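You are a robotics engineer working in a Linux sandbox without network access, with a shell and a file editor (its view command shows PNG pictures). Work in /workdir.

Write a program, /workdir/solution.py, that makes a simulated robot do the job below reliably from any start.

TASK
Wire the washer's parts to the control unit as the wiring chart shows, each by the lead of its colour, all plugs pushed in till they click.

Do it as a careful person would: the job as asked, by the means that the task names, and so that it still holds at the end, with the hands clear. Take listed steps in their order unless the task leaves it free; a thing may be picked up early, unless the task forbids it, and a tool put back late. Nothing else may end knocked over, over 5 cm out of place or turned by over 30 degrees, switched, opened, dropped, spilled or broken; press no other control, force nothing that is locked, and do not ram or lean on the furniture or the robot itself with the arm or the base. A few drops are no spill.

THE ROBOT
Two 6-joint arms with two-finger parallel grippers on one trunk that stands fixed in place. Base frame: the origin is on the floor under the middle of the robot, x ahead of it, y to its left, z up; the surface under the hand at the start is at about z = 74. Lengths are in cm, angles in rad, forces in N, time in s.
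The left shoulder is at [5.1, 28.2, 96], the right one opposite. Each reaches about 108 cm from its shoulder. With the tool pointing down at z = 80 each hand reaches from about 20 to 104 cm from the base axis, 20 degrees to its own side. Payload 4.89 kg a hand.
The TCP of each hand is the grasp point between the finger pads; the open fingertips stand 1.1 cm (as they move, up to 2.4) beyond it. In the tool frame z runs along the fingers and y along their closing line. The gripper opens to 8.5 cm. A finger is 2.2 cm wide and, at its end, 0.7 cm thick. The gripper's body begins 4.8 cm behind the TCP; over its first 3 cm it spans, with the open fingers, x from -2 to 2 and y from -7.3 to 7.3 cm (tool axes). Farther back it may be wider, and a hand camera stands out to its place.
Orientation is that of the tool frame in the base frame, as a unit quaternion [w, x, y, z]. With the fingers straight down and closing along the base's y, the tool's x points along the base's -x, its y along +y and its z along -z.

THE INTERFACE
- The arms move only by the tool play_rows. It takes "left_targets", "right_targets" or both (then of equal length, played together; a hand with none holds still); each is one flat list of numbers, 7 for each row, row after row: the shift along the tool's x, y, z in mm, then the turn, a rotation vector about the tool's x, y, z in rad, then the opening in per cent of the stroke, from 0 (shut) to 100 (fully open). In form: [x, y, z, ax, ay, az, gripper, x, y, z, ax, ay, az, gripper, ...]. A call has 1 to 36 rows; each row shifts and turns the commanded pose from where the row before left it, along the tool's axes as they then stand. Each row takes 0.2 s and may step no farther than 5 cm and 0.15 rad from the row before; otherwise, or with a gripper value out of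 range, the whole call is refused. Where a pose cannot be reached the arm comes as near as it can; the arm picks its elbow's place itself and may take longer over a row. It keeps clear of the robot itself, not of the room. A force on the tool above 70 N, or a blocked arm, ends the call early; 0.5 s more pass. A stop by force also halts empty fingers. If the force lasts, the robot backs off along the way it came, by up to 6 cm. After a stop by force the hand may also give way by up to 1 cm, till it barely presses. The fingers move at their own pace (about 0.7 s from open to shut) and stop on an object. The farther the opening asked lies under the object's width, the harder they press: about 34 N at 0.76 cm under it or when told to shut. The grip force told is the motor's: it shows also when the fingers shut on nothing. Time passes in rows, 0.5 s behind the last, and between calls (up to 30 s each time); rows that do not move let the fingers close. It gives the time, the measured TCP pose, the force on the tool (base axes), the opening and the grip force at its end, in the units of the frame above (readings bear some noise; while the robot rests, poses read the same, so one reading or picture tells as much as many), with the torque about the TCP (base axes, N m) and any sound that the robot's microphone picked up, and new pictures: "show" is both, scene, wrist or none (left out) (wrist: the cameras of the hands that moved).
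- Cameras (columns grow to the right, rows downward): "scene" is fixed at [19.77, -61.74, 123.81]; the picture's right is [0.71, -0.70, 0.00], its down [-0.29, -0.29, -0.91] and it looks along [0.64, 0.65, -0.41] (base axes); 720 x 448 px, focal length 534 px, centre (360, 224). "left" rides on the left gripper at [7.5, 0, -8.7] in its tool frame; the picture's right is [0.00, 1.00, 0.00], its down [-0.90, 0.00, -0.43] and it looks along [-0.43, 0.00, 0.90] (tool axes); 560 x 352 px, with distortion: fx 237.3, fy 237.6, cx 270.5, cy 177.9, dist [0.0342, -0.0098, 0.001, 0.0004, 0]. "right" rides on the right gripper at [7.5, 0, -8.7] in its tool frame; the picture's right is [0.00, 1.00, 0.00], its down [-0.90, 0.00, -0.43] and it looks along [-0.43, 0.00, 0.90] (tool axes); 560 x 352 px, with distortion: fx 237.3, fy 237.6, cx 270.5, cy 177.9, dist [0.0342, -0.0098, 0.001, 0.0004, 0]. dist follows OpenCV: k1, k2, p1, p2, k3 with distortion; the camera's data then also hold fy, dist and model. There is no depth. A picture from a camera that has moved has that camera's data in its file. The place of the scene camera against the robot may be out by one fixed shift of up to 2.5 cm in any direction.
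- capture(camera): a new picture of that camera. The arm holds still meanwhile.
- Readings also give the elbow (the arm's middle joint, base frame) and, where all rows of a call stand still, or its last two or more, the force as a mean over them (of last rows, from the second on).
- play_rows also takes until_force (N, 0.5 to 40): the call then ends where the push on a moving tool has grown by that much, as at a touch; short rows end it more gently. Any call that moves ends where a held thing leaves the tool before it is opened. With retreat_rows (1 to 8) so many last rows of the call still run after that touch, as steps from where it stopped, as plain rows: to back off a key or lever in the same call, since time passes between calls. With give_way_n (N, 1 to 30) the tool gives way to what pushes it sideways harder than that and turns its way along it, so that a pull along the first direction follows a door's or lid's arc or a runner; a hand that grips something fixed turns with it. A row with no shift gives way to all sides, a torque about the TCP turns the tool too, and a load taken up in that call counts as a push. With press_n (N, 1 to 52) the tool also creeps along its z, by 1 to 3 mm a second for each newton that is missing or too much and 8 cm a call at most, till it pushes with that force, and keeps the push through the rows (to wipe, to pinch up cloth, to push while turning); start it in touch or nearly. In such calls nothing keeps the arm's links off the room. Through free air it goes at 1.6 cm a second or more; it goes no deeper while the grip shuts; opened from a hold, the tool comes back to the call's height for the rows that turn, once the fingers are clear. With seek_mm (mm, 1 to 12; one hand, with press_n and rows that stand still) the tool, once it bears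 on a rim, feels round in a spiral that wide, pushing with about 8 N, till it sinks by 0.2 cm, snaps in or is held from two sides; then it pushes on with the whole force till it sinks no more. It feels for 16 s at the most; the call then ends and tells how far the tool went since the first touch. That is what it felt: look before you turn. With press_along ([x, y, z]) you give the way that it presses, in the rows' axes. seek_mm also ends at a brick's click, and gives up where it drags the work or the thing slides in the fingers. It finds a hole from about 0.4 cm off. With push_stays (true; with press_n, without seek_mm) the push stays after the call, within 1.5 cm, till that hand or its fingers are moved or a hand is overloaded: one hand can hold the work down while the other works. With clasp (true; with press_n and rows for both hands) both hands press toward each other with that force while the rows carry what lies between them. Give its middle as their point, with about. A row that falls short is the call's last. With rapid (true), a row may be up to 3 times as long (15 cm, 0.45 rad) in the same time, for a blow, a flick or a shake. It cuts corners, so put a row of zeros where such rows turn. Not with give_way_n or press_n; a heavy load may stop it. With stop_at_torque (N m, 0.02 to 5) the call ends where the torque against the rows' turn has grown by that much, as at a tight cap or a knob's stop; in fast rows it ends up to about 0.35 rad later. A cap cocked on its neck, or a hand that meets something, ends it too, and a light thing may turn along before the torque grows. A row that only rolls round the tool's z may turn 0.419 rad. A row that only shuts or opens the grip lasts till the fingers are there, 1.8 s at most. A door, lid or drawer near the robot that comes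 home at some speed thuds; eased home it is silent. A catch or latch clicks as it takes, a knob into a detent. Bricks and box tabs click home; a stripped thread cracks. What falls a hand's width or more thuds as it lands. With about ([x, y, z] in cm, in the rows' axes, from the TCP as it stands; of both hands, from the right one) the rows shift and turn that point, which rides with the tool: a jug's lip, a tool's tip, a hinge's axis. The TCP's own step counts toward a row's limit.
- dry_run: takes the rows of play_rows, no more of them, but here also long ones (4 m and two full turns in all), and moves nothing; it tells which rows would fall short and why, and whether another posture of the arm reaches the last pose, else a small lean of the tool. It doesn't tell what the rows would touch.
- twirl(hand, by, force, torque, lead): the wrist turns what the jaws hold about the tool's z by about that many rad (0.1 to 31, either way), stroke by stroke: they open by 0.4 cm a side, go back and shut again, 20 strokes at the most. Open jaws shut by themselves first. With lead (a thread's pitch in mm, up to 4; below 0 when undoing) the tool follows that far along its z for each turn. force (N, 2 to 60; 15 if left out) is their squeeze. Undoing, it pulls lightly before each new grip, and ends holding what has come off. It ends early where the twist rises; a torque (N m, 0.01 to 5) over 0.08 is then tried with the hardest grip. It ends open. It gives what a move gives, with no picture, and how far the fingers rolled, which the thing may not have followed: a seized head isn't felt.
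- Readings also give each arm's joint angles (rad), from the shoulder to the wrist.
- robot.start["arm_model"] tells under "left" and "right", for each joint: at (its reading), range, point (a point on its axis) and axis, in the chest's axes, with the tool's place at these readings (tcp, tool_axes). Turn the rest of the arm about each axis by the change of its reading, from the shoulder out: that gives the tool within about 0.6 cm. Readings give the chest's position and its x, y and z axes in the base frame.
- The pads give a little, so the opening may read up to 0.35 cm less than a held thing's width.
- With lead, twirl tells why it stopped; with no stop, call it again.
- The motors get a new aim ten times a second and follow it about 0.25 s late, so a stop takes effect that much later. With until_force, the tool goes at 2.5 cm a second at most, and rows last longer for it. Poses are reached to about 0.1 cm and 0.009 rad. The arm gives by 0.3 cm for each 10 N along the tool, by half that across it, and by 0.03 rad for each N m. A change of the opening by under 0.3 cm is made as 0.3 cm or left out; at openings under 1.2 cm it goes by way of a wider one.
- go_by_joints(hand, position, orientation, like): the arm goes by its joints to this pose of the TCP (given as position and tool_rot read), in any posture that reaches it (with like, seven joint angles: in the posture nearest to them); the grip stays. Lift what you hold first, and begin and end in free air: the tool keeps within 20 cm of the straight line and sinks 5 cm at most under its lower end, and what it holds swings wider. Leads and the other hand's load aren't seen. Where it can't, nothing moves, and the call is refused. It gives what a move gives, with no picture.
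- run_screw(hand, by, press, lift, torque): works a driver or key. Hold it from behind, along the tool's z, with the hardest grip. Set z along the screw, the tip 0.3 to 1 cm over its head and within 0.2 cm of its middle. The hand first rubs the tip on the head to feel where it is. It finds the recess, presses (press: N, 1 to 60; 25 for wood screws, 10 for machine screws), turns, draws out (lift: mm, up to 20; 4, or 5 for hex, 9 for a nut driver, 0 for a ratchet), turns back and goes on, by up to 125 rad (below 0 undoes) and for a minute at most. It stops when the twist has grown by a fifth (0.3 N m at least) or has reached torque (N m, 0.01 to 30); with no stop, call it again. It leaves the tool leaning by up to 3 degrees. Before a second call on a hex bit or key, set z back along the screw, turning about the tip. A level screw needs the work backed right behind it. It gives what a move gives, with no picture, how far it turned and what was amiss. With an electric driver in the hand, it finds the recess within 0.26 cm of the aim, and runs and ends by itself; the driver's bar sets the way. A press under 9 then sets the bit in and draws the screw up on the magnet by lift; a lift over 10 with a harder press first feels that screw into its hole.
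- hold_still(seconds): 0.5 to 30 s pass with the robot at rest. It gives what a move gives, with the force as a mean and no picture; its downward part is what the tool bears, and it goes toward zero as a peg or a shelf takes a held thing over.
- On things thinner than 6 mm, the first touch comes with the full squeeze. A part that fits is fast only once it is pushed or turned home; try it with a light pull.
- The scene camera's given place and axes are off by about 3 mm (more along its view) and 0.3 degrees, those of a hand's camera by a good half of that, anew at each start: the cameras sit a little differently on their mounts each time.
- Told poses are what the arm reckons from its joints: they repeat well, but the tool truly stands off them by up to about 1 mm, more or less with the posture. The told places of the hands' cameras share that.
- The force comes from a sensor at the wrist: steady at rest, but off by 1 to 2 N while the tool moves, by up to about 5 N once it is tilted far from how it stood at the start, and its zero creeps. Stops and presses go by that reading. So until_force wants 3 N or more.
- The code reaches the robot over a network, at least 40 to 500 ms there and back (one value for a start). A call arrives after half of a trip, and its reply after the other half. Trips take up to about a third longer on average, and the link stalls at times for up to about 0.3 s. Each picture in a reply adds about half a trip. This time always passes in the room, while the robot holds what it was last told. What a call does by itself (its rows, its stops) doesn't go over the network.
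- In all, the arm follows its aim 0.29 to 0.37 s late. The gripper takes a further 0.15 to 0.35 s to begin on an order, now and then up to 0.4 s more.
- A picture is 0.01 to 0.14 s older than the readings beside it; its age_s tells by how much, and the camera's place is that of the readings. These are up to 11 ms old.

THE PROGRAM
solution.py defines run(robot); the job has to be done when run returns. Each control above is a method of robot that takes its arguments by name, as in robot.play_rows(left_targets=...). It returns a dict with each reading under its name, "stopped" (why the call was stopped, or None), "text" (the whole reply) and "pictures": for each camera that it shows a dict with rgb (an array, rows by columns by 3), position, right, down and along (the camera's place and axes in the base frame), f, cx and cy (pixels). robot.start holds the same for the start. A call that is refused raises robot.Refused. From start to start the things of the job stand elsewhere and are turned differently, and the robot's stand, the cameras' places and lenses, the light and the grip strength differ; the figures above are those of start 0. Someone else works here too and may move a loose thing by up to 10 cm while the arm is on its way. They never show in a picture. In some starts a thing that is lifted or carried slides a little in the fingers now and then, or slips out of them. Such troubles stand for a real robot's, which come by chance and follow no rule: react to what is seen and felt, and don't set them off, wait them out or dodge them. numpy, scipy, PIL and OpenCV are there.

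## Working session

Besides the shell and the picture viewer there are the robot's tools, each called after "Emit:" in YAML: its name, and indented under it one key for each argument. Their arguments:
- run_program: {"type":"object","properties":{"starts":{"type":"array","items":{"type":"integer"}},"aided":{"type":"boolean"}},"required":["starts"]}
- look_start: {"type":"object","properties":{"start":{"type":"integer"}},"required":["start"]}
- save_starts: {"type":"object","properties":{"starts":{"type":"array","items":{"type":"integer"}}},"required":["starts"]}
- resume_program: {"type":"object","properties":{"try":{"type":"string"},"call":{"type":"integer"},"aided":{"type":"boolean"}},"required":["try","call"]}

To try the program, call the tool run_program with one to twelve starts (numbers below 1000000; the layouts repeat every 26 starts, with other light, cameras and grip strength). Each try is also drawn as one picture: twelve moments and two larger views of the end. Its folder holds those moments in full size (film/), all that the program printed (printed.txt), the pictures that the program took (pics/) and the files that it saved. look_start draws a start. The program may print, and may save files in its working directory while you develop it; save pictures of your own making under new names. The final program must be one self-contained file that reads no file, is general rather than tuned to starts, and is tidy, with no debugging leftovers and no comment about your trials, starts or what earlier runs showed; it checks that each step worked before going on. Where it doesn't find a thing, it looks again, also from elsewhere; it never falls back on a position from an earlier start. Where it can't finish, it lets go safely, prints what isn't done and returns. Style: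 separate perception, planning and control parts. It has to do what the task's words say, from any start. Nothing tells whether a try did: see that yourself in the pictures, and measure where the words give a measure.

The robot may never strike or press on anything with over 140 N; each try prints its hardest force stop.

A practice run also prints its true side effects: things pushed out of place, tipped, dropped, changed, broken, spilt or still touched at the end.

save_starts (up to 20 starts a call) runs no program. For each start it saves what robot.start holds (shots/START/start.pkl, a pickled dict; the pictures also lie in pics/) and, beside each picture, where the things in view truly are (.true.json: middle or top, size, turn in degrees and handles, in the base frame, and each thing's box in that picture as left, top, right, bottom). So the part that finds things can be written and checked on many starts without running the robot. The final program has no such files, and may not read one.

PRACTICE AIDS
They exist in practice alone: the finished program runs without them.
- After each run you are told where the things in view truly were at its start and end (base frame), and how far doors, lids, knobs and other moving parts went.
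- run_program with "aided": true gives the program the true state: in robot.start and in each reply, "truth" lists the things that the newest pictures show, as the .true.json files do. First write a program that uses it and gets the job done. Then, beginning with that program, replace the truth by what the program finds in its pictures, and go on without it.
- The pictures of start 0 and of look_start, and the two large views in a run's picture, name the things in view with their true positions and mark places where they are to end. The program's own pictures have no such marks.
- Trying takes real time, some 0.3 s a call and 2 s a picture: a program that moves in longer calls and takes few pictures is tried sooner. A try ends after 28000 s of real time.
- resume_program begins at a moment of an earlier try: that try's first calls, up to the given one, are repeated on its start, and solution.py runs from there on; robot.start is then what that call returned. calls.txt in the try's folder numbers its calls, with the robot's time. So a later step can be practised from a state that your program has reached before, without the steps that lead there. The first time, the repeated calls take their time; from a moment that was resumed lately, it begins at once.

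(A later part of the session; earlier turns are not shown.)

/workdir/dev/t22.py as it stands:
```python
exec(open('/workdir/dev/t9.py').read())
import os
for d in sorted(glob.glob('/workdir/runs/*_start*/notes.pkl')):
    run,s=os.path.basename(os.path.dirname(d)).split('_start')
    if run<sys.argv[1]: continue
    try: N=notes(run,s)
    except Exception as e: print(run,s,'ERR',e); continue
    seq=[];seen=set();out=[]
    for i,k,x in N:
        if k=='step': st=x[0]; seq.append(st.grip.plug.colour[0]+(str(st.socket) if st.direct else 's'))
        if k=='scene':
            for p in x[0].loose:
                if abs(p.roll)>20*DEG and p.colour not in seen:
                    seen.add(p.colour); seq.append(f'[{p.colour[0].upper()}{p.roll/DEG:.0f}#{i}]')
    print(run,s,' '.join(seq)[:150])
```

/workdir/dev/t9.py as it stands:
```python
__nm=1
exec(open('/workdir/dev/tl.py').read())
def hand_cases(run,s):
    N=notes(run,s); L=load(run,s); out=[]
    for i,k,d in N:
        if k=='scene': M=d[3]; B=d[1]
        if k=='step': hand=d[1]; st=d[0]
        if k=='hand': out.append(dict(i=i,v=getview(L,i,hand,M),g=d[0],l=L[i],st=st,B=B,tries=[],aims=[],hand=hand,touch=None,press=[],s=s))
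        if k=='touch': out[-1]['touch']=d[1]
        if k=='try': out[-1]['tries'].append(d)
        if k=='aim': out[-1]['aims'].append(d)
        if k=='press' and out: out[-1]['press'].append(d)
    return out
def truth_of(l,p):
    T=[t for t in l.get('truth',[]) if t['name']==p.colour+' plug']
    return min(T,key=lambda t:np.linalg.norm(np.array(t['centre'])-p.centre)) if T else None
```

Emit:
run_program:
  starts: [10,12,14,15,16,17,18,19,20,21,22,23]
  aided: true

```text
start 10: the program ran to its end; ended at 900 s after 365 calls; force stops 0; side effects: none; picture: runs/012_start10/film.png
truly, at the start (base frame, cm): red lead middle [84.1, 4.2, 74.3]; red plug middle [84.3, 32.3, 74.8], turned -1.0 degrees; red plug middle [83.4, -24.0, 74.8], turned 179.0 degrees; blue lead middle [77.1, 8.8, 74.3]; blue plug middle [78.1, 36.9, 74.8], turned -2.0 degrees; blue plug middle [76.3, -19.3, 74.8], turned 179.0 degrees; yellow lead middle [81.8, -3.6, 74.3]; yellow plug middle [81.8, 24.5, 74.8], turned 1.0 degrees; yellow plug middle [81.2, -31.6, 74.8], turned 177.0 degrees; green lead middle [72.3, -14.7, 74.3]; green plug middle [66.6, 12.6, 74.8], turned -1.0 degrees; green plug middle [77.5, -42.2, 74.8], turned -174.0 degrees; purple lead middle [73.9, -10.9, 74.6]; purple plug middle [74.8, 16.4, 74.8], turned 6.0 degrees; purple plug middle [69.4, -38.1, 74.8], turned 177.0 degrees
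truly, at the end (base frame, cm): red lead middle [76.9, 11.9, 76.6]; red plug middle [85.0, 32.0, 78.5], turned 91.0 degrees; red plug middle [85.0, 4.2, 78.5], turned -90.0 degrees; blue lead middle [72.2, 7.8, 75.8]; blue plug middle [85.0, 19.5, 78.5], turned -90.0 degrees; blue plug middle [85.0, -8.3, 78.5], turned -92.0 degrees; yellow lead middle [74.6, -8.7, 75.6]; yellow plug middle [85.0, 8.4, 78.5], turned -89.0 degrees; yellow plug middle [85.0, -17.5, 78.5], turned -90.0 degrees; green lead middle [71.4, -13.2, 75.6]; green plug middle [84.9, -0.1, 78.5], turned -88.0 degrees; green plug middle [85.0, -26.0, 78.5], turned -91.0 degrees; purple lead middle [72.9, -17.8, 76.0]; purple plug middle [85.0, -4.2, 78.5], turned -91.0 degrees; purple plug middle [85.0, -34.5, 78.5], turned -91.0 degrees
Done: all plugs are home.

start 12: the program ran to its end; ended at 839 s after 353 calls; force stops 0; side effects: none; picture: runs/012_start12/film.png
truly, at the start (base frame, cm): red lead middle [71.8, 4.3, 74.3]; red plug middle [71.9, 32.4, 74.8], turned 3.0 degrees; red plug middle [71.3, -23.8, 75.0], turned 180.0 degrees; blue lead middle [80.2, 4.2, 74.4]; blue plug middle [83.4, 30.4, 74.8], turned 13.0 degrees; blue plug middle [78.6, -21.8, 74.8], turned -160.0 degrees; yellow lead middle [82.0, -7.2, 74.3]; yellow plug middle [80.1, 20.7, 74.8], turned -3.0 degrees; yellow plug middle [83.9, -35.2, 74.8], turned -176.0 degrees; green lead middle [69.4, -9.4, 74.3]; green plug middle [66.2, 18.6, 74.8], turned 7.0 degrees; green plug middle [72.9, -37.3, 74.8], turned -169.0 degrees; purple lead middle [72.4, -1.4, 74.4]; purple plug middle [71.5, 26.7, 75.3], turned 0.0 degrees; purple plug middle [72.9, -29.5, 74.8], turned -179.0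 degrees
truly, at the end (base frame, cm): red lead middle [74.5, 13.1, 76.7]; red plug middle [85.0, 32.0, 78.5], turned -89.0 degrees; red plug middle [85.0, 4.2, 78.5], turned -89.0 degrees; blue lead middle [72.2, 5.9, 75.5]; blue plug middle [85.0, 19.5, 78.5], turned -90.0 degrees; blue plug middle [85.0, -8.4, 78.5], turned -90.0 degrees; yellow lead middle [72.4, -2.2, 75.7]; yellow plug middle [84.9, 8.5, 78.5], turned -93.0 degrees; yellow plug middle [85.0, -17.5, 78.5], turned -90.0 degrees; green lead middle [71.5, -13.0, 76.1]; green plug middle [85.0, 0.0, 78.4], turned -90.0 degrees; green plug middle [85.0, -26.0, 78.5], turned -90.0 degrees; purple lead middle [74.1, -15.9, 75.9]; purple plug middle [85.0, -4.1, 78.5], turned -93.0 degrees; purple plug middle [85.0, -34.5, 78.5], turned -91.0 degrees
Done: all plugs are home.

start 14: the program ran to its end; ended at 976 s after 415 calls; force stops 0; side effects: none; picture: runs/012_start14/film.png
truly, at the start (base frame, cm): red lead middle [69.4, 2.8, 74.3]; red plug middle [69.3, 30.9, 74.8], turned 0.0 degrees; red plug middle [69.5, -25.3, 74.8], turned -180.0 degrees; blue lead middle [83.4, 6.9, 74.3]; blue plug middle [82.1, 35.0, 74.8], turned 1.0 degrees; blue plug middle [84.6, -21.2, 74.8], turned -177.0 degrees; yellow lead middle [81.1, 1.0, 74.3]; yellow plug middle [79.7, 29.0, 74.8], turned 4.0 degrees; yellow plug middle [83.0, -27.1, 74.8], turned -177.0 degrees; green lead middle [65.9, -5.5, 74.3]; green plug middle [66.9, 22.6, 74.8], turned -2.0 degrees; green plug middle [64.9, -33.6, 74.8], turned 178.0 degrees; purple lead middle [81.0, -5.7, 74.5]; purple plug middle [84.5, 22.0, 74.8], turned -12.0 degrees; purple plug middle [77.2, -33.4, 74.8], turned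 175.0 degrees
truly, at the end (base frame, cm): red lead middle [74.7, 13.0, 76.4]; red plug middle [85.0, 31.9, 78.5], turned -88.0 degrees; red plug middle [85.0, 4.2, 78.5], turned -89.0 degrees; blue lead middle [75.0, 2.7, 76.0]; blue plug middle [85.0, 19.5, 78.5], turned -91.0 degrees; blue plug middle [84.9, -8.5, 78.5], turned -87.0 degrees; yellow lead middle [74.1, -7.6, 75.7]; yellow plug middle [84.9, 8.4, 78.5], turned -91.0 degrees; yellow plug middle [84.9, -17.5, 78.5], turned -89.0 degrees; green lead middle [71.4, -12.1, 75.6]; green plug middle [85.0, 0.0, 78.5], turned -90.0 degrees; green plug middle [84.9, -25.9, 78.4], turned -92.0 degrees; purple lead middle [73.9, -16.1, 75.8]; purple plug middle [85.0, -4.2, 78.5], turned -91.0 degrees; purple plug middle [85.0, -34.5, 78.5], turned -91.0 degrees
Done: all plugs are home.

start 15: the program ran to its end; ended at 824 s after 321 calls; force stops 0; side effects: none; picture: runs/012_start15/film.png
truly, at the start (base frame, cm): red lead middle [69.8, 5.2, 74.3]; red plug middle [70.7, 33.3, 74.8], turned 0.0 degrees; red plug middle [65.1, -22.4, 74.8], turned 160.0 degrees; blue lead middle [79.8, 9.7, 74.3]; blue plug middle [83.2, 37.6, 74.8], turned -7.0 degrees; blue plug middle [76.4, -18.2, 74.8], turned 173.0 degrees; yellow lead middle [81.6, -11.6, 74.3]; yellow plug middle [79.8, 16.5, 74.8], turned 4.0 degrees; yellow plug middle [83.3, -39.6, 74.8], turned -176.0 degrees; green lead middle [67.4, -15.6, 74.3]; green plug middle [67.3, 12.4, 74.8], turned 0.0 degrees; green plug middle [67.4, -43.8, 74.8], turned -180.0 degrees; purple lead middle [75.5, -2.2, 74.3]; purple plug middle [79.9, 25.5, 74.8], turned -11.0 degrees; purple plug middle [73.1, -30.2,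 74.8], turned 178.0 degrees
truly, at the end (base frame, cm): red lead middle [73.1, 9.7, 75.9]; red plug middle [85.0, 27.0, 78.5], turned -90.0 degrees; red plug middle [84.9, -0.8, 78.5], turned -89.0 degrees; blue lead middle [77.0, 3.8, 75.7]; blue plug middle [85.0, 14.5, 78.5], turned -91.0 degrees; blue plug middle [84.9, -13.4, 78.5], turned -91.0 degrees; yellow lead middle [77.3, -12.5, 75.8]; yellow plug middle [85.0, 3.4, 78.5], turned -91.0 degrees; yellow plug middle [84.9, -22.6, 78.5], turned -87.0 degrees; green lead middle [72.2, -14.8, 75.6]; green plug middle [85.0, -5.0, 78.4], turned -90.0 degrees; green plug middle [84.9, -30.9, 78.5], turned -93.0 degrees; purple lead middle [75.7, -19.3, 75.8]; purple plug middle [85.0, -9.2, 78.5], turned -91.0 degrees; purple plug middle [84.9, -39.5, 78.5], turned -92.0 degrees
Done: all plugs are home.

start 16: the program ran to its end; ended at 803 s after 313 calls; force stops 0; side effects: none; picture: runs/012_start16/film.png
truly, at the start (base frame, cm): red lead middle [64.2, 8.6, 74.4]; red plug middle [63.2, 36.5, 74.8], turned 0.0 degrees; red plug middle [69.2, -18.6, 74.8], turned -172.0 degrees; blue lead middle [75.2, 5.6, 74.3]; blue plug middle [74.1, 33.7, 74.8], turned 4.0 degrees; blue plug middle [74.1, -22.4, 74.8], turned 171.0 degrees; yellow lead middle [82.8, -1.0, 74.3]; yellow plug middle [81.5, 27.1, 74.8], turned 2.0 degrees; yellow plug middle [84.3, -29.0, 74.8], turned -177.0 degrees; green lead middle [67.8, 1.5, 74.3]; green plug middle [72.7, 29.0, 74.8], turned -21.0 degrees; green plug middle [67.9, -26.5, 74.8], turned -177.0 degrees; purple lead middle [79.3, -14.9, 74.3]; purple plug middle [83.9, 12.9, 74.8], turned -8.0 degrees; purple plug middle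 [75.3, -42.7, 74.8], turned 172.0 degrees
truly, at the end (base frame, cm): red lead middle [64.7, -1.3, 68.8]; red plug middle [56.9, -1.8, 46.0], turned 93.0 degrees; red plug middle [85.0, 4.2, 78.5], turned -88.0 degrees; blue lead middle [71.6, 5.8, 75.9]; blue plug middle [85.0, 19.5, 78.5], turned -90.0 degrees; blue plug middle [85.0, -8.4, 78.5], turned -91.0 degrees; yellow lead middle [72.0, -3.4, 75.7]; yellow plug middle [85.0, 8.4, 78.5], turned -90.0 degrees; yellow plug middle [84.9, -17.6, 78.5], turned -88.0 degrees; green lead middle [71.5, -14.1, 76.0]; green plug middle [85.0, 0.0, 78.5], turned -90.0 degrees; green plug middle [85.0, -26.0, 78.5], turned -90.0 degrees; purple lead middle [73.0, -16.6, 75.9]; purple plug middle [84.9, -4.2, 78.4], turned -91.0 degrees; purple plug middle [84.9, -34.4, 78.5], turned -93.0 degrees
Not done: the red lead is not plugged into its part.

start 17: the program ran to its end; ended at 1267 s after 511 calls; force stops 0; side effects: none; picture: runs/012_start17/film.png
truly, at the start (base frame, cm): red lead middle [75.8, 6.2, 74.4]; red plug middle [80.0, 33.8, 74.8], turned -9.0 degrees; red plug middle [69.5, -21.1, 74.8], turned 167.0 degrees; blue lead middle [80.6, 10.7, 74.5]; blue plug middle [83.1, 38.6, 74.8], turned -4.0 degrees; blue plug middle [82.1, -16.9, 74.8], turned -167.0 degrees; yellow lead middle [78.9, -1.4, 74.4]; yellow plug middle [80.6, 26.4, 74.8], turned 1.0 degrees; yellow plug middle [73.7, -29.0, 74.8], turned 166.0 degrees; green lead middle [74.4, -13.1, 74.3]; green plug middle [67.8, 14.1, 74.8], turned 11.0 degrees; green plug middle [79.1, -40.6, 74.8], turned -168.0 degrees; purple lead middle [69.8, -3.6, 74.4]; purple plug middle [73.0, 24.0, 74.8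], turned 1.0 degrees; purple plug middle [70.0, -31.0, 74.8], turned -168.0 degrees
truly, at the end (base frame, cm): red lead middle [73.4, 10.0, 75.9]; red plug middle [85.0, 27.0, 78.5], turned -90.0 degrees; red plug middle [84.8, -0.9, 78.5], turned -87.0 degrees; blue lead middle [73.0, -0.8, 75.7]; blue plug middle [85.0, 14.5, 78.5], turned -91.0 degrees; blue plug middle [85.0, -13.4, 78.5], turned -89.0 degrees; yellow lead middle [72.5, -7.3, 75.7]; yellow plug middle [84.9, 3.5, 78.5], turned -93.0 degrees; yellow plug middle [85.0, -22.5, 78.5], turned -90.0 degrees; green lead middle [72.7, -22.0, 75.7]; green plug middle [71.4, -49.2, 74.9], turned 119.0 degrees; purple lead middle [73.5, -23.6, 76.2]; purple plug middle [85.0, -9.2, 78.5], turned -91.0 degrees; purple plug middle [85.0, -39.5, 78.5], turned -91.0 degrees
green plug: stopped in row 3 (right hand): the held thing left the tool; the commanded pose is now the measured one
Not done: the green lead is not plugged into its part.

start 18: the program ran to its end; ended at 971 s after 369 calls; force stops 0; side effects: none; picture: runs/012_start18/film.png
truly, at the start (base frame, cm): red lead middle [70.2, 13.2, 74.3]; red plug middle [69.7, 41.3, 74.8], turned 1.0 degrees; red plug middle [70.8, -14.9, 74.8], turned -179.0 degrees; blue lead middle [79.2, 4.8, 74.3]; blue plug middle [82.3, 32.7, 74.8], turned -6.0 degrees; blue plug middle [76.5, -23.1, 74.8], turned 174.0 degrees; yellow lead middle [80.2, 6.2, 74.4]; yellow plug middle [78.0, 34.2, 74.8], turned 5.0 degrees; yellow plug middle [81.3, -21.9, 74.8], turned 179.0 degrees; green lead middle [67.9, 1.3, 74.3]; green plug middle [68.2, 29.4, 74.8], turned -1.0 degrees; green plug middle [67.6, -26.8, 74.8],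 turned 179.0 degrees; purple lead middle [84.8, -15.1, 74.3]; purple plug middle [85.0, 13.0, 74.8], turned 0.0 degrees; purple plug middle [83.9, -43.3, 74.8], turned 179.0 degrees
truly, at the end (base frame, cm): red lead middle [75.6, 12.4, 76.8]; red plug middle [85.0, 32.0, 78.5], turned -89.0 degrees; red plug middle [85.0, 4.2, 78.5], turned -88.0 degrees; blue lead middle [71.8, 4.7, 75.8]; blue plug middle [84.9, 19.5, 78.5], turned -91.0 degrees; blue plug middle [85.0, -8.4, 78.5], turned -90.0 degrees; yellow lead middle [71.6, -3.3, 75.9]; yellow plug middle [85.0, 8.4, 78.5], turned -90.0 degrees; yellow plug middle [85.0, -17.5, 78.5], turned -91.0 degrees; green lead middle [72.2, -14.5, 76.0]; green plug middle [85.0, 0.0, 78.5], turned -92.0 degrees; green plug middle [85.0, -26.0, 78.5], turned -90.0 degrees; purple lead middle [73.2, -17.2, 75.6]; purple plug middle [85.0, -4.2, 78.5], turned -91.0 degrees; purple plug middle [85.0, -34.5, 78.5], turned -91.0 degrees
Done: all plugs are home.

start 19: the program ran to its end; ended at 869 s after 374 calls; force stops 0; side effects: none; picture: runs/012_start19/film.png
truly, at the start (base frame, cm): red lead middle [69.9, 11.9, 74.3]; red plug middle [71.0, 40.0, 74.8], turned -2.0 degrees; red plug middle [68.6, -16.2, 74.8], turned 173.0 degrees; blue lead middle [73.3, 2.2, 74.4]; blue plug middle [76.9, 29.9, 74.8], turned -6.0 degrees; blue plug middle [69.0, -25.4, 74.8], turned 172.0 degrees; yellow lead middle [80.4, -1.6, 74.3]; yellow plug middle [81.3, 26.5, 74.8], turned -2.0 degrees; yellow plug middle [79.6, -29.7, 74.8], turned 178.0 degrees; green lead middle [66.0, -6.3, 74.3]; green plug middle [66.4, 21.8, 74.8], turned -1.0 degrees; green plug middle [65.5, -34.4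, 74.8], turned 179.0 degrees; purple lead middle [74.4, 3.2, 74.3]; purple plug middle [72.7, 30.8, 74.8], turned -12.0 degrees; purple plug middle [74.4, -24.2, 74.8], turned 161.0 degrees
truly, at the end (base frame, cm): red lead middle [73.9, 13.8, 76.0]; red plug middle [85.0, 32.0, 78.5], turned -90.0 degrees; red plug middle [85.0, 4.2, 78.5], turned -89.0 degrees; blue lead middle [74.2, 0.7, 76.0]; blue plug middle [85.0, 19.4, 78.5], turned -88.0 degrees; blue plug middle [85.0, -8.4, 78.5], turned -89.0 degrees; yellow lead middle [79.6, -4.8, 75.5]; yellow plug middle [84.8, 8.5, 78.4], turned -93.0 degrees; yellow plug middle [85.0, -17.5, 78.5], turned -90.0 degrees; green lead middle [71.6, -12.0, 76.0]; green plug middle [85.0, 0.1, 78.5], turned -92.0 degrees; green plug middle [85.0, -26.0, 78.5], turned -91.0 degrees; purple lead middle [76.0, -13.7, 76.6]; purple plug middle [85.0, -4.2, 78.5], turned -91.0 degrees; purple plug middle [85.0, -34.5, 78.5], turned 89.0 degrees
Not done: the yellow lead is not plugged into the control unit.

start 20: the program ran to its end; ended at 899 s after 345 calls; force stops 0; side effects: none; picture: runs/012_start20/film.png
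truly, at the start (base frame, cm): red lead middle [71.6, 8.3, 74.3]; red plug middle [72.0, 36.4, 74.8], turned -1.0 degrees; red plug middle [71.3, -19.8, 74.8], turned 179.0 degrees; blue lead middle [84.2, 9.7, 74.5]; blue plug middle [84.6, 37.8, 74.8], turned 1.0 degrees; blue plug middle [83.4, -18.3, 74.8], turned 179.0 degrees; yellow lead middle [82.8, -3.3, 74.3]; yellow plug middle [79.6, 24.3, 74.8], turned 13.0 degrees; yellow plug middle [84.7, -31.0, 74.8], turned -167.0 degrees; green lead middle [67.6, -2.7, 74.3]; green plug middle [67.3, 25.4, 74.8], turned 1.0 degrees; green plug middle [68.0, -30.8, 74.8], turned -179.0 degrees; purple lead middle [74.9, -2.8, 74.3]; purple plug middle [74.0, 25.3, 74.8], turned 2.0 degrees; purple plug middle [75.8, -30.8, 74.8], turned -178.0 degrees
truly, at the end (base frame, cm): red lead middle [75.0, 12.8, 76.3]; red plug middle [85.0, 32.0, 78.5], turned -89.0 degrees; red plug middle [85.0, 4.2, 78.5], turned -89.0 degrees; blue lead middle [72.1, 7.5, 75.5]; blue plug middle [84.9, 19.5, 78.5], turned -91.0 degrees; blue plug middle [85.0, -8.4, 78.5], turned -90.0 degrees; yellow lead middle [73.4, -7.2, 75.6]; yellow plug middle [85.0, 8.4, 78.5], turned -90.0 degrees; yellow plug middle [85.0, -17.5, 78.5], turned -90.0 degrees; green lead middle [71.8, -11.2, 75.8]; green plug middle [84.9, 0.0, 78.5], turned -91.0 degrees; green plug middle [84.9, -26.0, 78.5], turned -91.0 degrees; purple lead middle [73.4, -16.3, 75.9]; purple plug middle [85.0, -4.2, 78.5], turned -91.0 degrees; purple plug middle [85.0, -34.5, 78.5], turned -90.0 degrees
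blue plug: stopped in row 7 (right hand): the held thing left the tool; the commanded pose is now the measured one
Done: all plugs are home.

start 21: the program ran to its end; ended at 1011 s after 347 calls; force stops 1, the hardest at 70 N; side effects: none; picture: runs/012_start21/film.png
truly, at the start (base frame, cm): red lead middle [69.2, 8.3, 74.3]; red plug middle [67.5, 36.3, 74.8], turned 3.0 degrees; red plug middle [70.9, -19.7, 74.8], turned -177.0 degrees; blue lead middle [75.4, 15.6, 74.3]; blue plug middle [74.9, 43.7, 74.8], turned 1.0 degrees; blue plug middle [75.9, -12.5, 74.8], turned -179.0 degrees; yellow lead middle [84.3, 0.5, 74.3]; yellow plug middle [84.9, 28.6, 74.8], turned -2.0 degrees; yellow plug middle [83.3, -27.5, 74.8], turned 172.0 degrees; green lead middle [65.8, -3.2, 74.3]; green plug middle [66.5, 24.9, 74.8], turned -2.0 degrees; green plug middle [65.0, -31.3, 74.8], turned 178.0 degrees; purple lead middle [81.4, 10.2, 74.3]; purple plug middle [80.4, 38.3, 74.8], turned 2.0 degrees; purple plug middle [82.1, -17.9, 74.8], turned -180.0 degrees
truly, at the end (base frame, cm): red lead middle [73.3, 19.3, 75.9]; red plug middle [84.9, 37.0, 78.5], turned -89.0 degrees; red plug middle [85.0, 9.2, 78.5], turned -89.0 degrees; blue lead middle [71.7, 9.9, 75.9]; blue plug middle [85.0, 24.5, 78.5], turned -90.0 degrees; blue plug middle [85.0, -3.4, 78.5], turned -90.0 degrees; yellow lead middle [73.1, -1.4, 75.8]; yellow plug middle [85.0, 13.4, 78.5], turned -90.0 degrees; yellow plug middle [85.0, -12.5, 78.5], turned -89.0 degrees; green lead middle [71.4, -8.3, 76.4]; green plug middle [85.0, 5.0, 78.5], turned -90.0 degrees; green plug middle [85.0, -21.0, 78.5], turned -89.0 degrees; purple lead middle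 [76.1, -9.0, 76.5]; purple plug middle [85.0, 0.8, 78.5], turned -91.0 degrees; purple plug middle [85.0, -29.4, 78.5], turned 88.0 degrees
Done: all plugs are home.

start 22: the program ran to its end; ended at 909 s after 391 calls; force stops 0; side effects: none; picture: runs/012_start22/film.png
truly, at the start (base frame, cm): red lead middle [67.9, 16.6, 74.3]; red plug middle [65.1, 44.5, 74.8], turned 6.0 degrees; red plug middle [70.9, -11.3, 74.8], turned -171.0 degrees; blue lead middle [80.3, 16.0, 74.3]; blue plug middle [83.9, 43.9, 74.8], turned -11.0 degrees; blue plug middle [77.5, -12.0, 74.8], turned 173.0 degrees; yellow lead middle [80.9, -0.9, 74.3]; yellow plug middle [84.8, 26.9, 74.8], turned -12.0 degrees; yellow plug middle [78.1, -28.9, 74.8], turned 175.0 degrees; green lead middle [64.8, 8.6, 74.3]; green plug middle [63.7, 36.7, 74.8], turned 3.0 degrees; green plug middle [64.9, -19.5, 74.8], turned 179.0 degrees; purple lead middle [73.2, 0.6, 74.3]; purple plug middle [73.4, 28.7, 74.8], turned -2.0 degrees; purple plug middle [71.8, -27.5, 74.8], turned 176.0 degrees
truly, at the end (base frame, cm): red lead middle [72.7, 24.9, 76.1]; red plug middle [85.0, 42.0, 78.5], turned -89.0 degrees; red plug middle [85.0, 14.1, 78.5], turned -88.0 degrees; blue lead middle [71.7, 15.5, 75.7]; blue plug middle [85.0, 29.5, 78.5], turned -90.0 degrees; blue plug middle [85.0, 1.6, 78.5], turned -90.0 degrees; yellow lead middle [72.7, 2.5, 75.9]; yellow plug middle [85.0, 18.4, 78.5], turned -90.0 degrees; yellow plug middle [85.0, -7.5, 78.5], turned -89.0 degrees; green lead middle [72.0, -0.3, 76.2]; green plug middle [85.0, 10.0, 78.5], turned -92.0 degrees; green plug middle [84.9, -15.9, 78.5], turned -92.0 degrees; purple lead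 middle [72.0, -9.2, 75.9]; purple plug middle [85.0, 5.8, 78.5], turned -89.0 degrees; purple plug middle [85.0, -24.5, 78.5], turned -90.0 degrees
Done: all plugs are home.

start 23: the program ran to its end; ended at 862 s after 356 calls; force stops 0; side effects: none; picture: runs/012_start23/film.png
truly, at the start (base frame, cm): red lead middle [75.9, 10.1, 74.4]; red plug middle [80.1, 37.6, 74.8], turned 1.0 degrees; red plug middle [71.2, -17.4, 74.8], turned 170.0 degrees; blue lead middle [80.6, 1.9, 74.4]; blue plug middle [82.6, 29.7, 74.8], turned -4.0 degrees; blue plug middle [80.6, -25.9, 74.8], turned -173.0 degrees; yellow lead middle [77.6, 7.1, 74.4]; yellow plug middle [74.8, 34.9, 74.8], turned 3.0 degrees; yellow plug middle [84.7, -19.7, 74.8], turned -160.0 degrees; green lead middle [65.5, 3.0, 74.3]; green plug middle [65.1, 31.1, 74.8], turned 1.0 degrees; green plug middle [65.9, -25.1, 74.8], turned -179.0 degrees; purple lead middle [81.5, -9.8, 74.3]; purple plug middle [84.0, 17.9, 74.8], turned -2.0 degrees; purple plug middle [77.8, -37.5, 74.8], turned 174.0 degrees
truly, at the end (base frame, cm): red lead middle [73.3, 15.0, 75.8]; red plug middle [85.0, 32.0, 78.5], turned -89.0 degrees; red plug middle [85.0, 4.2, 78.5], turned -88.0 degrees; blue lead middle [73.2, 5.3, 76.0]; blue plug middle [85.0, 19.5, 78.5], turned -91.0 degrees; blue plug middle [85.0, -8.5, 78.5], turned -87.0 degrees; yellow lead middle [72.5, -8.0, 76.1]; yellow plug middle [85.0, 8.3, 78.5], turned -87.0 degrees; yellow plug middle [85.0, -17.5, 78.5], turned -90.0 degrees; green lead middle [71.8, -12.5, 76.0]; green plug middle [85.0, 0.0, 78.5], turned -91.0 degrees; green plug middle [85.0, -26.0, 78.5], turned -90.0 degrees; purple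 lead middle [78.8, -12.8, 77.1]; purple plug middle [85.0, -4.2, 78.5], turned -90.0 degrees; purple plug middle [85.0, -34.5, 78.5], turned -90.0 degrees
Done: all plugs are home.
```

```bash
cd /workdir; python3 dev/t22.py 012; python3 dev/tl.py 012 16 17 19 21 | cut -c1-330
```

```text
012 10 g4 p5 [P89#69] b6 ps ys y2 b1 rs r3 g8 y7 p9 rs r0
012 12 [P-25#14] b6 g4 p5 r3 y2 ys y7 gs g8 p9 bs b1 r0
012 14 r3 g4 y2 ys p9 bs gs bs b6 g8 y7 b1 r0 ps p5
012 15 b6 g4 p5 y2 r3 g8 ys y7 p9 bs b1 r0
012 16 b6 g4 r3 ys y7 p9 g8 ps p5 y2 b1
012 17 g4 r3 [R89#62] b6 p5 [G-89#119] y7 y2 bs b1 rs r0 gs p9 gs gs gs gs gs gs gs gs gs gs gs
012 18 b6 g4 r3 y7 g8 ps p9 bs b1 r0 ps p5 ys y2
012 19 b6 g4 r3 p5 y2 b1 r0 y7 p9 g8
012 20 r3 p5 g4 y2 g8 bs b6 bs r0 b1 ys y7 p9
012 21 r3 b6 p5 g4 r0 ps ys y7 p9 g8 ys y2 b1
012 22 p5 b6 g4 r3 g8 y7 p9 bs ys y2 b1 r0 r0
012 23 y2 [Y-89#43] g4 r3 b6 [B-57#131] bs ps p5 b1 g8 r0 ys y7 p9
== 16
#14 10+0/0 R blu(74.1 -21.8 74.7) h-100 r0 p1 f0.86 ->6 q0 c0.03 (-0.4 -0.0 -0.1) o2.9 e0 z(16 -0) |hand (0.06 -0.00) (1 0) s(-0.05 -0.01) |t(0.01 0.03) 0 | (0.53 0.04 0.04)(1 0 -1) |P21.9 0.51 click
#42 9+1/1 L gre(72.5 28.5 74.8) h69 r-0 p-0 f0.91 ->4 q0 c0.00 (-0.3 0.0 -0.3) o2.9 e0 z(15 -0) |hand (0.02 0.05) (-1 0) s(-0.05 0.07) |t(-0.11 0.16) 0 | (0.76 -0.05 0.09)(-0 0 -0) |P11.8 0.25 click
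#69 8+2/2 R red(68.9 -18.4 74.8) h-69 r0 p-0 f0.83 ->3 q0 c0.12 (-0.4 0.0 0.1) o2.9 e0 z(8 -0) |hand (0.06 -0.01) (-0 0) s(-0.02 -0.03) |t(-0.00 0.06) 0 | (0.50 0.01 0.05)(-1 0 -1) |P14.8 0.52 click
#97 7+3/3 R yel(84.2 -28.5 74.7) h-87 r-1 p0 f0.85 ->shift q1 c0.06 (0.5 -0.4 0.1) o4.9 e0 z(0 20) spot(78.3 -28.5) z(0.36 0.00 -0.93)
#115 7+3/3 R yel(78.3 -28.5 74.8) h-92 r1 p-0 f0.87 ->7 q0 c0.01 (-0.3 -0.0 -0.3) o2.9 e0 z(15 -0) |hand (0.05 0.29) (1 0) s(-0.02 0.01) |t(0.05 0.29) 0 | (0.64 0.01 0.05)(0 1 1) |P8.9 0.3 click
#142 6+4/4 R pur(75.2 -42.0 74.8) h-99 r-1 p1 f0.93 ->9 q0 c0.01 (-0.4 0.0 -0.3) o2.9 e0 z(16 -0) |hand (0.06 -0.01) (0 0) s(-0.02 0.06) |t(-0.06 0.10) 1 | (0.64 -0.00 0.08)(-0 -0 -1) |P8.9 0.35 click
#169 5+5/5 R gre(68.2 -28.7 74.7) h-68 r-1 p1 f0.90 ->8 q0 c0.04 (-0.4 0.0 -0.1) o2.9 e0 z(16 -0) |hand (0.07 0.01) (1 0) s(0.01 0.02) |t(-0.05 0.12) 1 | (0.46 -0.01 0.11)(-0 -0 -0) |P16.1 0.55 click
#197 4+6/6 L pur(83.9 12.1 74.8) h67 r1 p-1 f0.88 ->shift q3 c0.32 (-0.0 0.5 0.4) o3.9 e0 z(0 -20) spot(78.4 11.2) z(0.30 -0.18 -0.94)
#215 4+6/6 L pur(78.1 11.3 75.1) h62 r-16 p2 f0.82 ->5 q0 c0.05 (-0.4 -0.0 -0.1) o2.9 e0 z(10 -15) |hand (-0.02 0.13) (-1 -0) s(-0.07 0.10) |t(-0.07 0.19) -0 | (0.54 0.02 -0.02)(-0 0 -0) |P12.4 0.42 click
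#247 2+7/7* L yel(81.5 26.1 74.8) h82 r-0 p-1 f0.88 ->2 q0 c0.33 (-0.4 0.0 0.1) o3.2 e0 z(7 -14) |hand (-0.01 0.12) (11 -0) s(-0.04 0.08) |t(-0.13 0.26) 0 | (0.53 0.04 0.03)(1 0 0) |P15.0 0.49 click
#280 1+8/8* L blu(74.2 34.5 74.8) h79 r-0 p0 f0.91 ->1 q0 c0.00 (-0.4 0.0 -0.3) o2.9 e0 z(15 -0) |hand (0.01 0.10) (-1 -0) s(-0.02 0.09) |t(-0.08 0.17) 0 | (0.59 -0.00 0.06)(-0 1 -0) |P8.5 0.39 click
#312 0+9/9*
== 17
#14 10+0/0 L gre(67.9 13.4 74.7) h102 r-1 p1 f0.84 ->4 q0 c0.04 (-0.4 0.0 -0.1) o2.9 e0 z(16 0) |hand (0.07 0.11) (-1 0) s(-0.05 -0.07) |t(-0.04 0.20) 0 | (0.88 0.00 0.09)(-1 0 -0) |P0.3 0.0 click
#38 9+1/1 R red(69.5 -20.7 74.8) h-100 r-0 p0 f0.88 ->3 q0 c0.13 (-0.3 -0.0 0.1) o2.9 e0 z(8 -0) |hand (0.02 0.06) (0 0) s(0.03 0.06) |t(-0.13 0.22) 0 | (0.86 0.00 0.06)(0 0 0) |P0.3 0.0 click
#62 8+2/2 R blu(81.9 -16.4 74.8) h-77 r-0 p-0 f0.92 ->6 q0 c0.36 (-0.4 -0.0 0.1) o3.2 e0 z(8 14) |hand (0.00 0.12) (-15 -0) s(0.01 0.05) |t(-0.12 0.25) 0 | (0.48 -0.08 0.03)(-0 -0 -1) |P13.4 0.5 click
#90 7+3/3 L pur(72.9 23.6 74.7) h91 r1 p0 f0.86 ->5 q0 c0.04 (-0.4 -0.0 -0.1) o2.9 e0 z(15 0) |hand (0.07 0.04) (-1 0) s(-0.04 -0.06) |t(-0.04 0.14) 1 | (0.46 -0.00 0.11)(-0 1 -0) |P24.9 0.53 click
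#119 6+4/4 R yel(73.8 -28.6 74.9) h-105 r-0 p-2 f0.88 ->7 q0 c0.00 (-0.3 0.0 -0.3) o2.9 e0 z(13 0) |hand (-0.00 0.07) (1 -0) s(-0.03 -0.00) |t(-0.05 0.11) 0 | (0.52 0.07 0.05)(2 0 1) |P14.1 0.41 click
#146 5+5/5 L yel(80.6 25.8 74.7) h92 r-1 p0 f0.75 ->2 q0 c0.50 (0.1 0.0 0.3) o2.6 e0 z(8 -7) |hand (0.04 -0.03) (6 0) s(-0.03 0.01) |t(-0.11 0.15) 0 | (0.56 0.00 0.09)(0 -0 0) |P8.3 0.37 click
#173 4+6/6 L blu(83.1 32.6 74.7) h79 r-0 p0 f0.93 ->shift q3 c0.06 (0.5 0.4 0.1) o4.9 e0 z(-0 -20) spot(75.8 29.6) z(0.33 -0.09 -0.94)
#191 4+6/6 L blu(75.6 31.9 74.8) h99 r1 p0 f0.93 ->1 q0 c0.01 (-0.4 -0.0 -0.3) o2.9 e0 z(15 0) |hand (0.03 -0.01) (-1 0) s(0.01 -0.00) |t(-0.09 0.09) 0 | (0.52 -0.01 0.07)(-0 1 0) |P14.2 0.47 click
#219 3+7/7 L red(78.0 37.5 74.9) h81 r-89 p2 f0.91 ->shift q3 c0.12 (0.5 -0.0 0.4) o4.9 e0 z(-0 -32) spin1 spot(72.3 42.3) z(-0.72 -0.19 -0.67)
#237 3+7/7 L red(73.2 40.1 74.7) h86 r-1 p-0 f0.90 ->0 q0 c0.03 (-0.3 0.0 -0.1) o2.9 e0 z(15 -0) |hand (0.06 0.02) (-1 0) s(0.05 0.05) |t(-0.02 0.08) 0 | (0.77 -0.06 0.08)(-0 0 -0) |P14.8 0.23 click
#264 2+8/8 R gre(82.1 -44.0 74.9) h-63 r90 p-0 f0.89 ->shift q1 c0.12 (0.5 0.0 0.4) o4.9 e0 z(-0 32) spin-1 spot(66.9 -47.0) z(-0.74 0.00 -0.67)
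#282 2+8/8 R pur(70.9 -43.1 74.9) h-39 r0 p-0 f0.91 ->9 q0 c0.00 (-0.3 -0.0 -0.3) o2.9 e0 z(15 0) |hand (0.04 0.09) (1 0) s(-0.01 0.02) |t(0.07 0.07) 0 | (0.46 0.04 -0.00)(0 1 -1) |P20.0 0.54 click
#310 1+9/9 R gre(63.3 -47.0 75.0) h-105 r-90 p-0 f0.82 ->shift q1 c0.20 (0.5 0.1 0.4) o4.9 e0 z(-0 -44) spin1 spot(70.9 -48.0) z(0.57 0.00 -0.82)
#328 1+9/9 R gre(71.6 -48.1 75.0) h-86 r-89 p-0 f0.87 ->shift q1 c0.43 (0.5 -0.0 -0.4) o4.9 e0 z(0 32) spin-1 spot(69.9 -48.1) z(-0.72 -0.19 -0.67)
#346 1+9/9 R gre(69.0 -48.2 75.0) h-90 r-90 p-0 f0.88 ->shift q1 c0.50 (0.5 0.1 0.4) o4.9 e0 z(-0 -44) spin1 spot(70.9 -48.2) z(0.57 0.00 -0.82)
#364 1+9/9 R gre(71.7 -48.2 75.0) h-86 r-89 p-0 f0.86 ->shift q1 c0.99 (0.4 0.1 0.4) o5.1 e0 z(8 -43) spin1 spot(71.9 -48.2) z(0.57 0.00 -0.82)
#382 1+9/9 R gre(72.0 -48.7 75.0) h-89 r-89 p-0 f0.88 ->shift q1 c0.89 (0.5 -0.2 -0.1) o4.9 e0 z(0 32) spin-1 spot(69.9 -48.7) z(-0.72 -0.19 -0.67)
#400 1+9/9 R gre(69.1 -48.6 75.0) h-91 r-90 p-0 f0.86 ->shift q0 c1.00 (-0.3 0.3 -0.0) o2.9 e0 z(15 0) spot(70.9 -48.6) z(0.00 -0.26 -0.97)
#418 1+9/9 R gre(70.9 -48.6 75.0) h-89 r-89 p-0 f0.88 ->shift q2 c1.01 (-0.3 0.3 -0.0) o2.9 e0 z(-15 -0) spot(70.9 -48.6) z(0.00 0.26 -0.97) !!setback ('stopped in row 3 (right hand): the held thing left the tool; the commanded pose is now the measured one',)
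#435 1+9/9 R gre(71.2 -48.8 75.0) h-91 r-89 p-1 f0.87 ->shift q0 c1.05 (-0.3 0.3 -0.0) o2.9 e0 z(14 -0) spot(71.4 -48.8) z(0.00 -0.26 -0.97)
#453 1+9/9 R gre(71.5 -48.8 75.0) h-90 r-89 p-0 f0.88 ->shift q0 c1.23 (-0.3 0.3 -0.0) o2.9 e3 z(15 -0) spot(71.4 -48.8) z(0.00 -0.26 -0.97)
#472 1+9/9 R gre(71.3 -48.8 75.0) h-90 r-90 p-1 f0.87 ->shift q0 c1.23 (-0.3 0.3 -0.0) o2.9 e-3 z(14 0) spot(71.4 -48.8) z(0.00 -0.26 -0.97)
#491 1+9/9 R gre(71.5 -48.7 75.0) h-90 r-89 p-0 f0.87 ->shift q2 c1.24 (-0.3 0.3 -0.0) o2.9 e3 z(-15 -0) spot(71.4 -48.7) z(0.00 0.26 -0.97)
#510 1+9/9
== 19
#14 10+0/0 R blu(69.0 -25.0 74.8) h-99 r1 p-0 f0.91 ->6 q0 c0.01 (-0.3 -0.0 -0.3) o2.9 e0 z(15 -0) |hand (0.00 0.02) (-0 -0) s(0.01 -0.01) |t(-0.02 0.04) 0 | (0.48 0.05 0.05)(-1 -0 -1) |P14.7 0.53 click
#42 9+1/1 L gre(66.4 21.3 74.7) h89 r-2 p1 f0.84 ->4 q0 c0.04 (-0.4 0.0 -0.1) o2.9 e0 z(16 -0) |hand (0.04 0.01) (-0 0) s(0.09 0.02) |t(0.05 0.01) 0 | (0.60 -0.03 0.01)(-0 1 -0) |P10.1 0.33 click
#69 8+2/2 R red(68.7 -15.8 74.7) h-97 r0 p0 f0.88 ->3 q0 c0.03 (-0.4 -0.0 -0.1) o2.9 e0 z(15 0) |hand (0.01 0.02) (1 0) s(0.02 -0.02) |t(0.06 -0.03) -0 | (0.55 0.01 0.00)(-1 0 -1) |P16.4 0.47 click
#97 7+3/3 L pur(72.6 30.4 74.7) h79 r2 p-0 f0.87 ->5 q0 c0.05 (-0.3 -0.0 -0.1) o3.0 e0 z(15 -0) |hand (0.03 0.02) (-0 0) s(0.07 0.02) |t(0.03 0.01) 0 | (0.47 0.00 0.05)(-0 0 0) |P14.0 0.43 click
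#124 6+4/4 L yel(81.3 25.9 74.7) h88 r-1 p-1 f0.86 ->2 q0 c0.37 (-0.4 0.0 0.1) o2.8 e0 z(7 -14) |hand (0.01 0.08) (10 -0) s(0.04 0.03) |t(0.05 0.04) -0 | (0.51 0.02 0.11)(1 -0 -0) |P33.0 1.1 NO
#157 5+5/4 |P51.5 0.88 NO
#183 5+5/4 |P53.0 0.72 NO
#209 5+5/4 |P54.2 0.7 NO
#235 5+5/4 L blu(77.7 29.9 74.7) h77 r2 p-0 f0.90 ->1 q0 c0.03 (-0.3 -0.0 -0.3) o3.0 e0 z(15 0) |hand (0.03 0.05) (-0 0) s(-0.01 0.02) |t(-0.07 0.13) 0 | (0.61 -0.02 0.08)(0 0 0) |P8.8 0.37 click
#262 4+6/5 L red(71.0 42.6 74.7) h78 r-1 p0 f0.87 ->0 q0 c0.03 (-0.4 0.0 -0.1) o2.9 e0 z(15 -0) |hand (0.05 0.03) (1 0) s(-0.02 0.01) |t(-0.07 0.13) 0 | (0.60 0.02 0.07)(-1 -0 -0) |P9.3 0.43 click
#289 3+7/6 R yel(79.8 -34.2 74.8) h-114 r-0 p-0 f0.94 ->7 q0 c0.30 (-0.4 -0.0 0.1) o3.2 e0 z(8 14) |hand (-0.01 0.06) (-8 -0) s(0.04 -0.02) |t(-0.09 0.15) 0 | (0.49 0.03 -0.00)(-1 0 -1) |P12.4 0.55 click
#317 2+8/7 R pur(72.2 -25.0 74.8) h-115 r0 p2 f0.89 ->9 q0 c0.03 (-0.4 -0.0 -0.1) o2.9 e0 z(17 0) |hand (0.00 -0.01) (1 0) s(0.02 0.02) |t(-0.10 0.08) 0 | (0.47 0.07 0.04)(-1 1 -1) |P13.2 0.54 click
#345 1+9/8 R gre(64.6 -32.7 74.8) h-75 r-0 p0 f0.88 ->8 q0 c0.00 (-0.4 0.0 -0.3) o2.9 e0 z(15 0) |hand (0.00 0.01) (0 0) s(0.05 -0.00) |t(-0.07 0.07) 0 | (0.52 0.04 0.05)(-1 0 -1) |P15.5 0.48 click
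#373 0+10/9
== 21
#14 10+0/0 R red(70.9 -19.3 74.8) h-86 r1 p-0 f0.86 ->3 q0 c0.02 (-0.3 -0.0 -0.3) o2.9 e0 z(15 0) |hand (0.01 0.01) (-0 0) s(-0.02 0.05) |t(0.02 0.00) 0 | (0.59 0.04 0.05)(0 1 0) |P16.3 0.42 click
#42 9+1/1 R blu(75.9 -12.1 74.8) h-89 r-3 p0 f0.86 ->6 q0 c0.03 (-0.4 0.0 -0.3) o3.0 e0 z(15 0) |hand (-0.01 -0.04) (-1 -0) s(0.06 0.05) |t(-0.04 -0.01) 0 | (0.56 -0.00 0.01)(-0 1 0) |P15.9 0.45 click
#70 8+2/2 L pur(80.4 37.8 74.8) h92 r-1 p0 f0.91 ->5 q0 c0.12 (-0.4 -0.0 -0.1) o3.1 e0 z(8 -7) |hand (0.09 0.17) (-0 0) s(0.09 0.04) |t(0.08 0.19) 0 | (0.57 -0.00 0.02)(-0 1 -0) |P14.4 0.46 click
#98 7+3/3 L gre(66.5 24.4 74.7) h88 r-1 p1 f0.73 ->4 q0 c0.04 (-0.4 0.0 -0.1) o2.9 e0 z(16 -0) |hand (0.17 0.66) (-1 1) s(0.10 0.09) |t(0.32 0.55) 0 | (0.51 -0.00 -0.01)(0 1 -0) |P15.4 0.45 click
#126 6+4/4 L red(68.5 44.6 74.7) h87 r0 p1 f0.85 ->0 q0 c0.03 (-0.4 -0.0 -0.1) o2.9 e0 z(16 -0) |hand (0.09 0.11) (-0 0) s(0.02 0.04) |t(-0.03 0.21) 0 | (0.62 -0.04 0.08)(-0 1 0) |P8.1 0.34 click
#153 5+5/5 R pur(80.5 -23.5 74.8) h-99 r1 p0 f0.91 ->shift q1 c0.06 (0.5 -0.4 0.1) o4.9 e0 z(0 20) spot(77.5 -23.4) z(0.32 -0.09 -0.94)
#171 5+5/5 R yel(83.4 -27.3 74.8) h-92 r1 p-0 f0.90 ->shift q1 c0.06 (0.5 -0.4 0.1) o4.9 e0 z(0 20) spot(73.0 -25.3) z(0.33 0.00 -0.94)
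#189 5+5/5 R yel(72.9 -25.8 74.8) h-100 r-1 p-0 f0.86 ->7 q0 c0.01 (-0.3 0.0 -0.3) o2.9 e0 z(15 -0) |hand (0.02 0.04) (-1 0) s(0.03 0.08) |t(-0.01 0.07) 0 | (0.61 0.03 0.01)(-1 0 -1) |P9.8 0.39 click
#216 4+6/6 R pur(77.7 -23.6 74.9) h-104 r-4 p2 f0.91 ->9 q0 c0.08 (-0.4 0.0 -0.3) o3.0 e0 z(10 0) |hand (0.03 -0.06) (0 0) s(0.05 -0.02) |t(-0.01 -0.02) 0 | (0.46 0.01 0.08)(1 1 0) |P11.0 0.49 click
#244 3+7/7 R gre(65.3 -36.2 74.9) h-79 r-0 p-0 f0.85 ->8 q0 c0.00 (-0.3 0.0 -0.3) o2.9 e0 z(15 0) |hand (0.03 -0.02) (-0 0) s(0.04 0.04) |t(-0.02 0.03) 0 | (0.49 -0.00 0.04)(0 1 1) |P14.7 0.49 click
#272 2+8/8 L yel(84.5 27.1 74.8) h70 r-0 p-1 f0.77 ->shift q3 c0.38 (0.3 0.7 0.0) o5.1 e0 z(4 -20) spot(78.5 27.1) z(0.33 -0.09 -0.94)
#290 2+8/8 L yel(78.9 27.5 74.8) h72 r1 p-0 f0.87 ->2 q0 c0.02 (-0.3 -0.0 -0.3) o2.9 e0 z(15 0) |hand (0.01 0.06) (0 -0) s(0.09 0.04) |t(0.05 0.03) -0 | (0.46 -0.06 -0.00)(0 0 0) |P14.5 0.53 click
#318 1+9/9 L blu(74.9 43.2 74.8) h87 r2 p0 f0.90 ->1 q0 c0.02 (-0.4 -0.0 -0.3) o2.9 e0 z(15 -0) |hand (0.06 0.06) (0 0) s(0.01 0.05) |t(-0.09 0.18) 1 | (0.45 0.01 0.07)(-1 0 -1) |P14.5 0.54 click
#346 0+10/10
```

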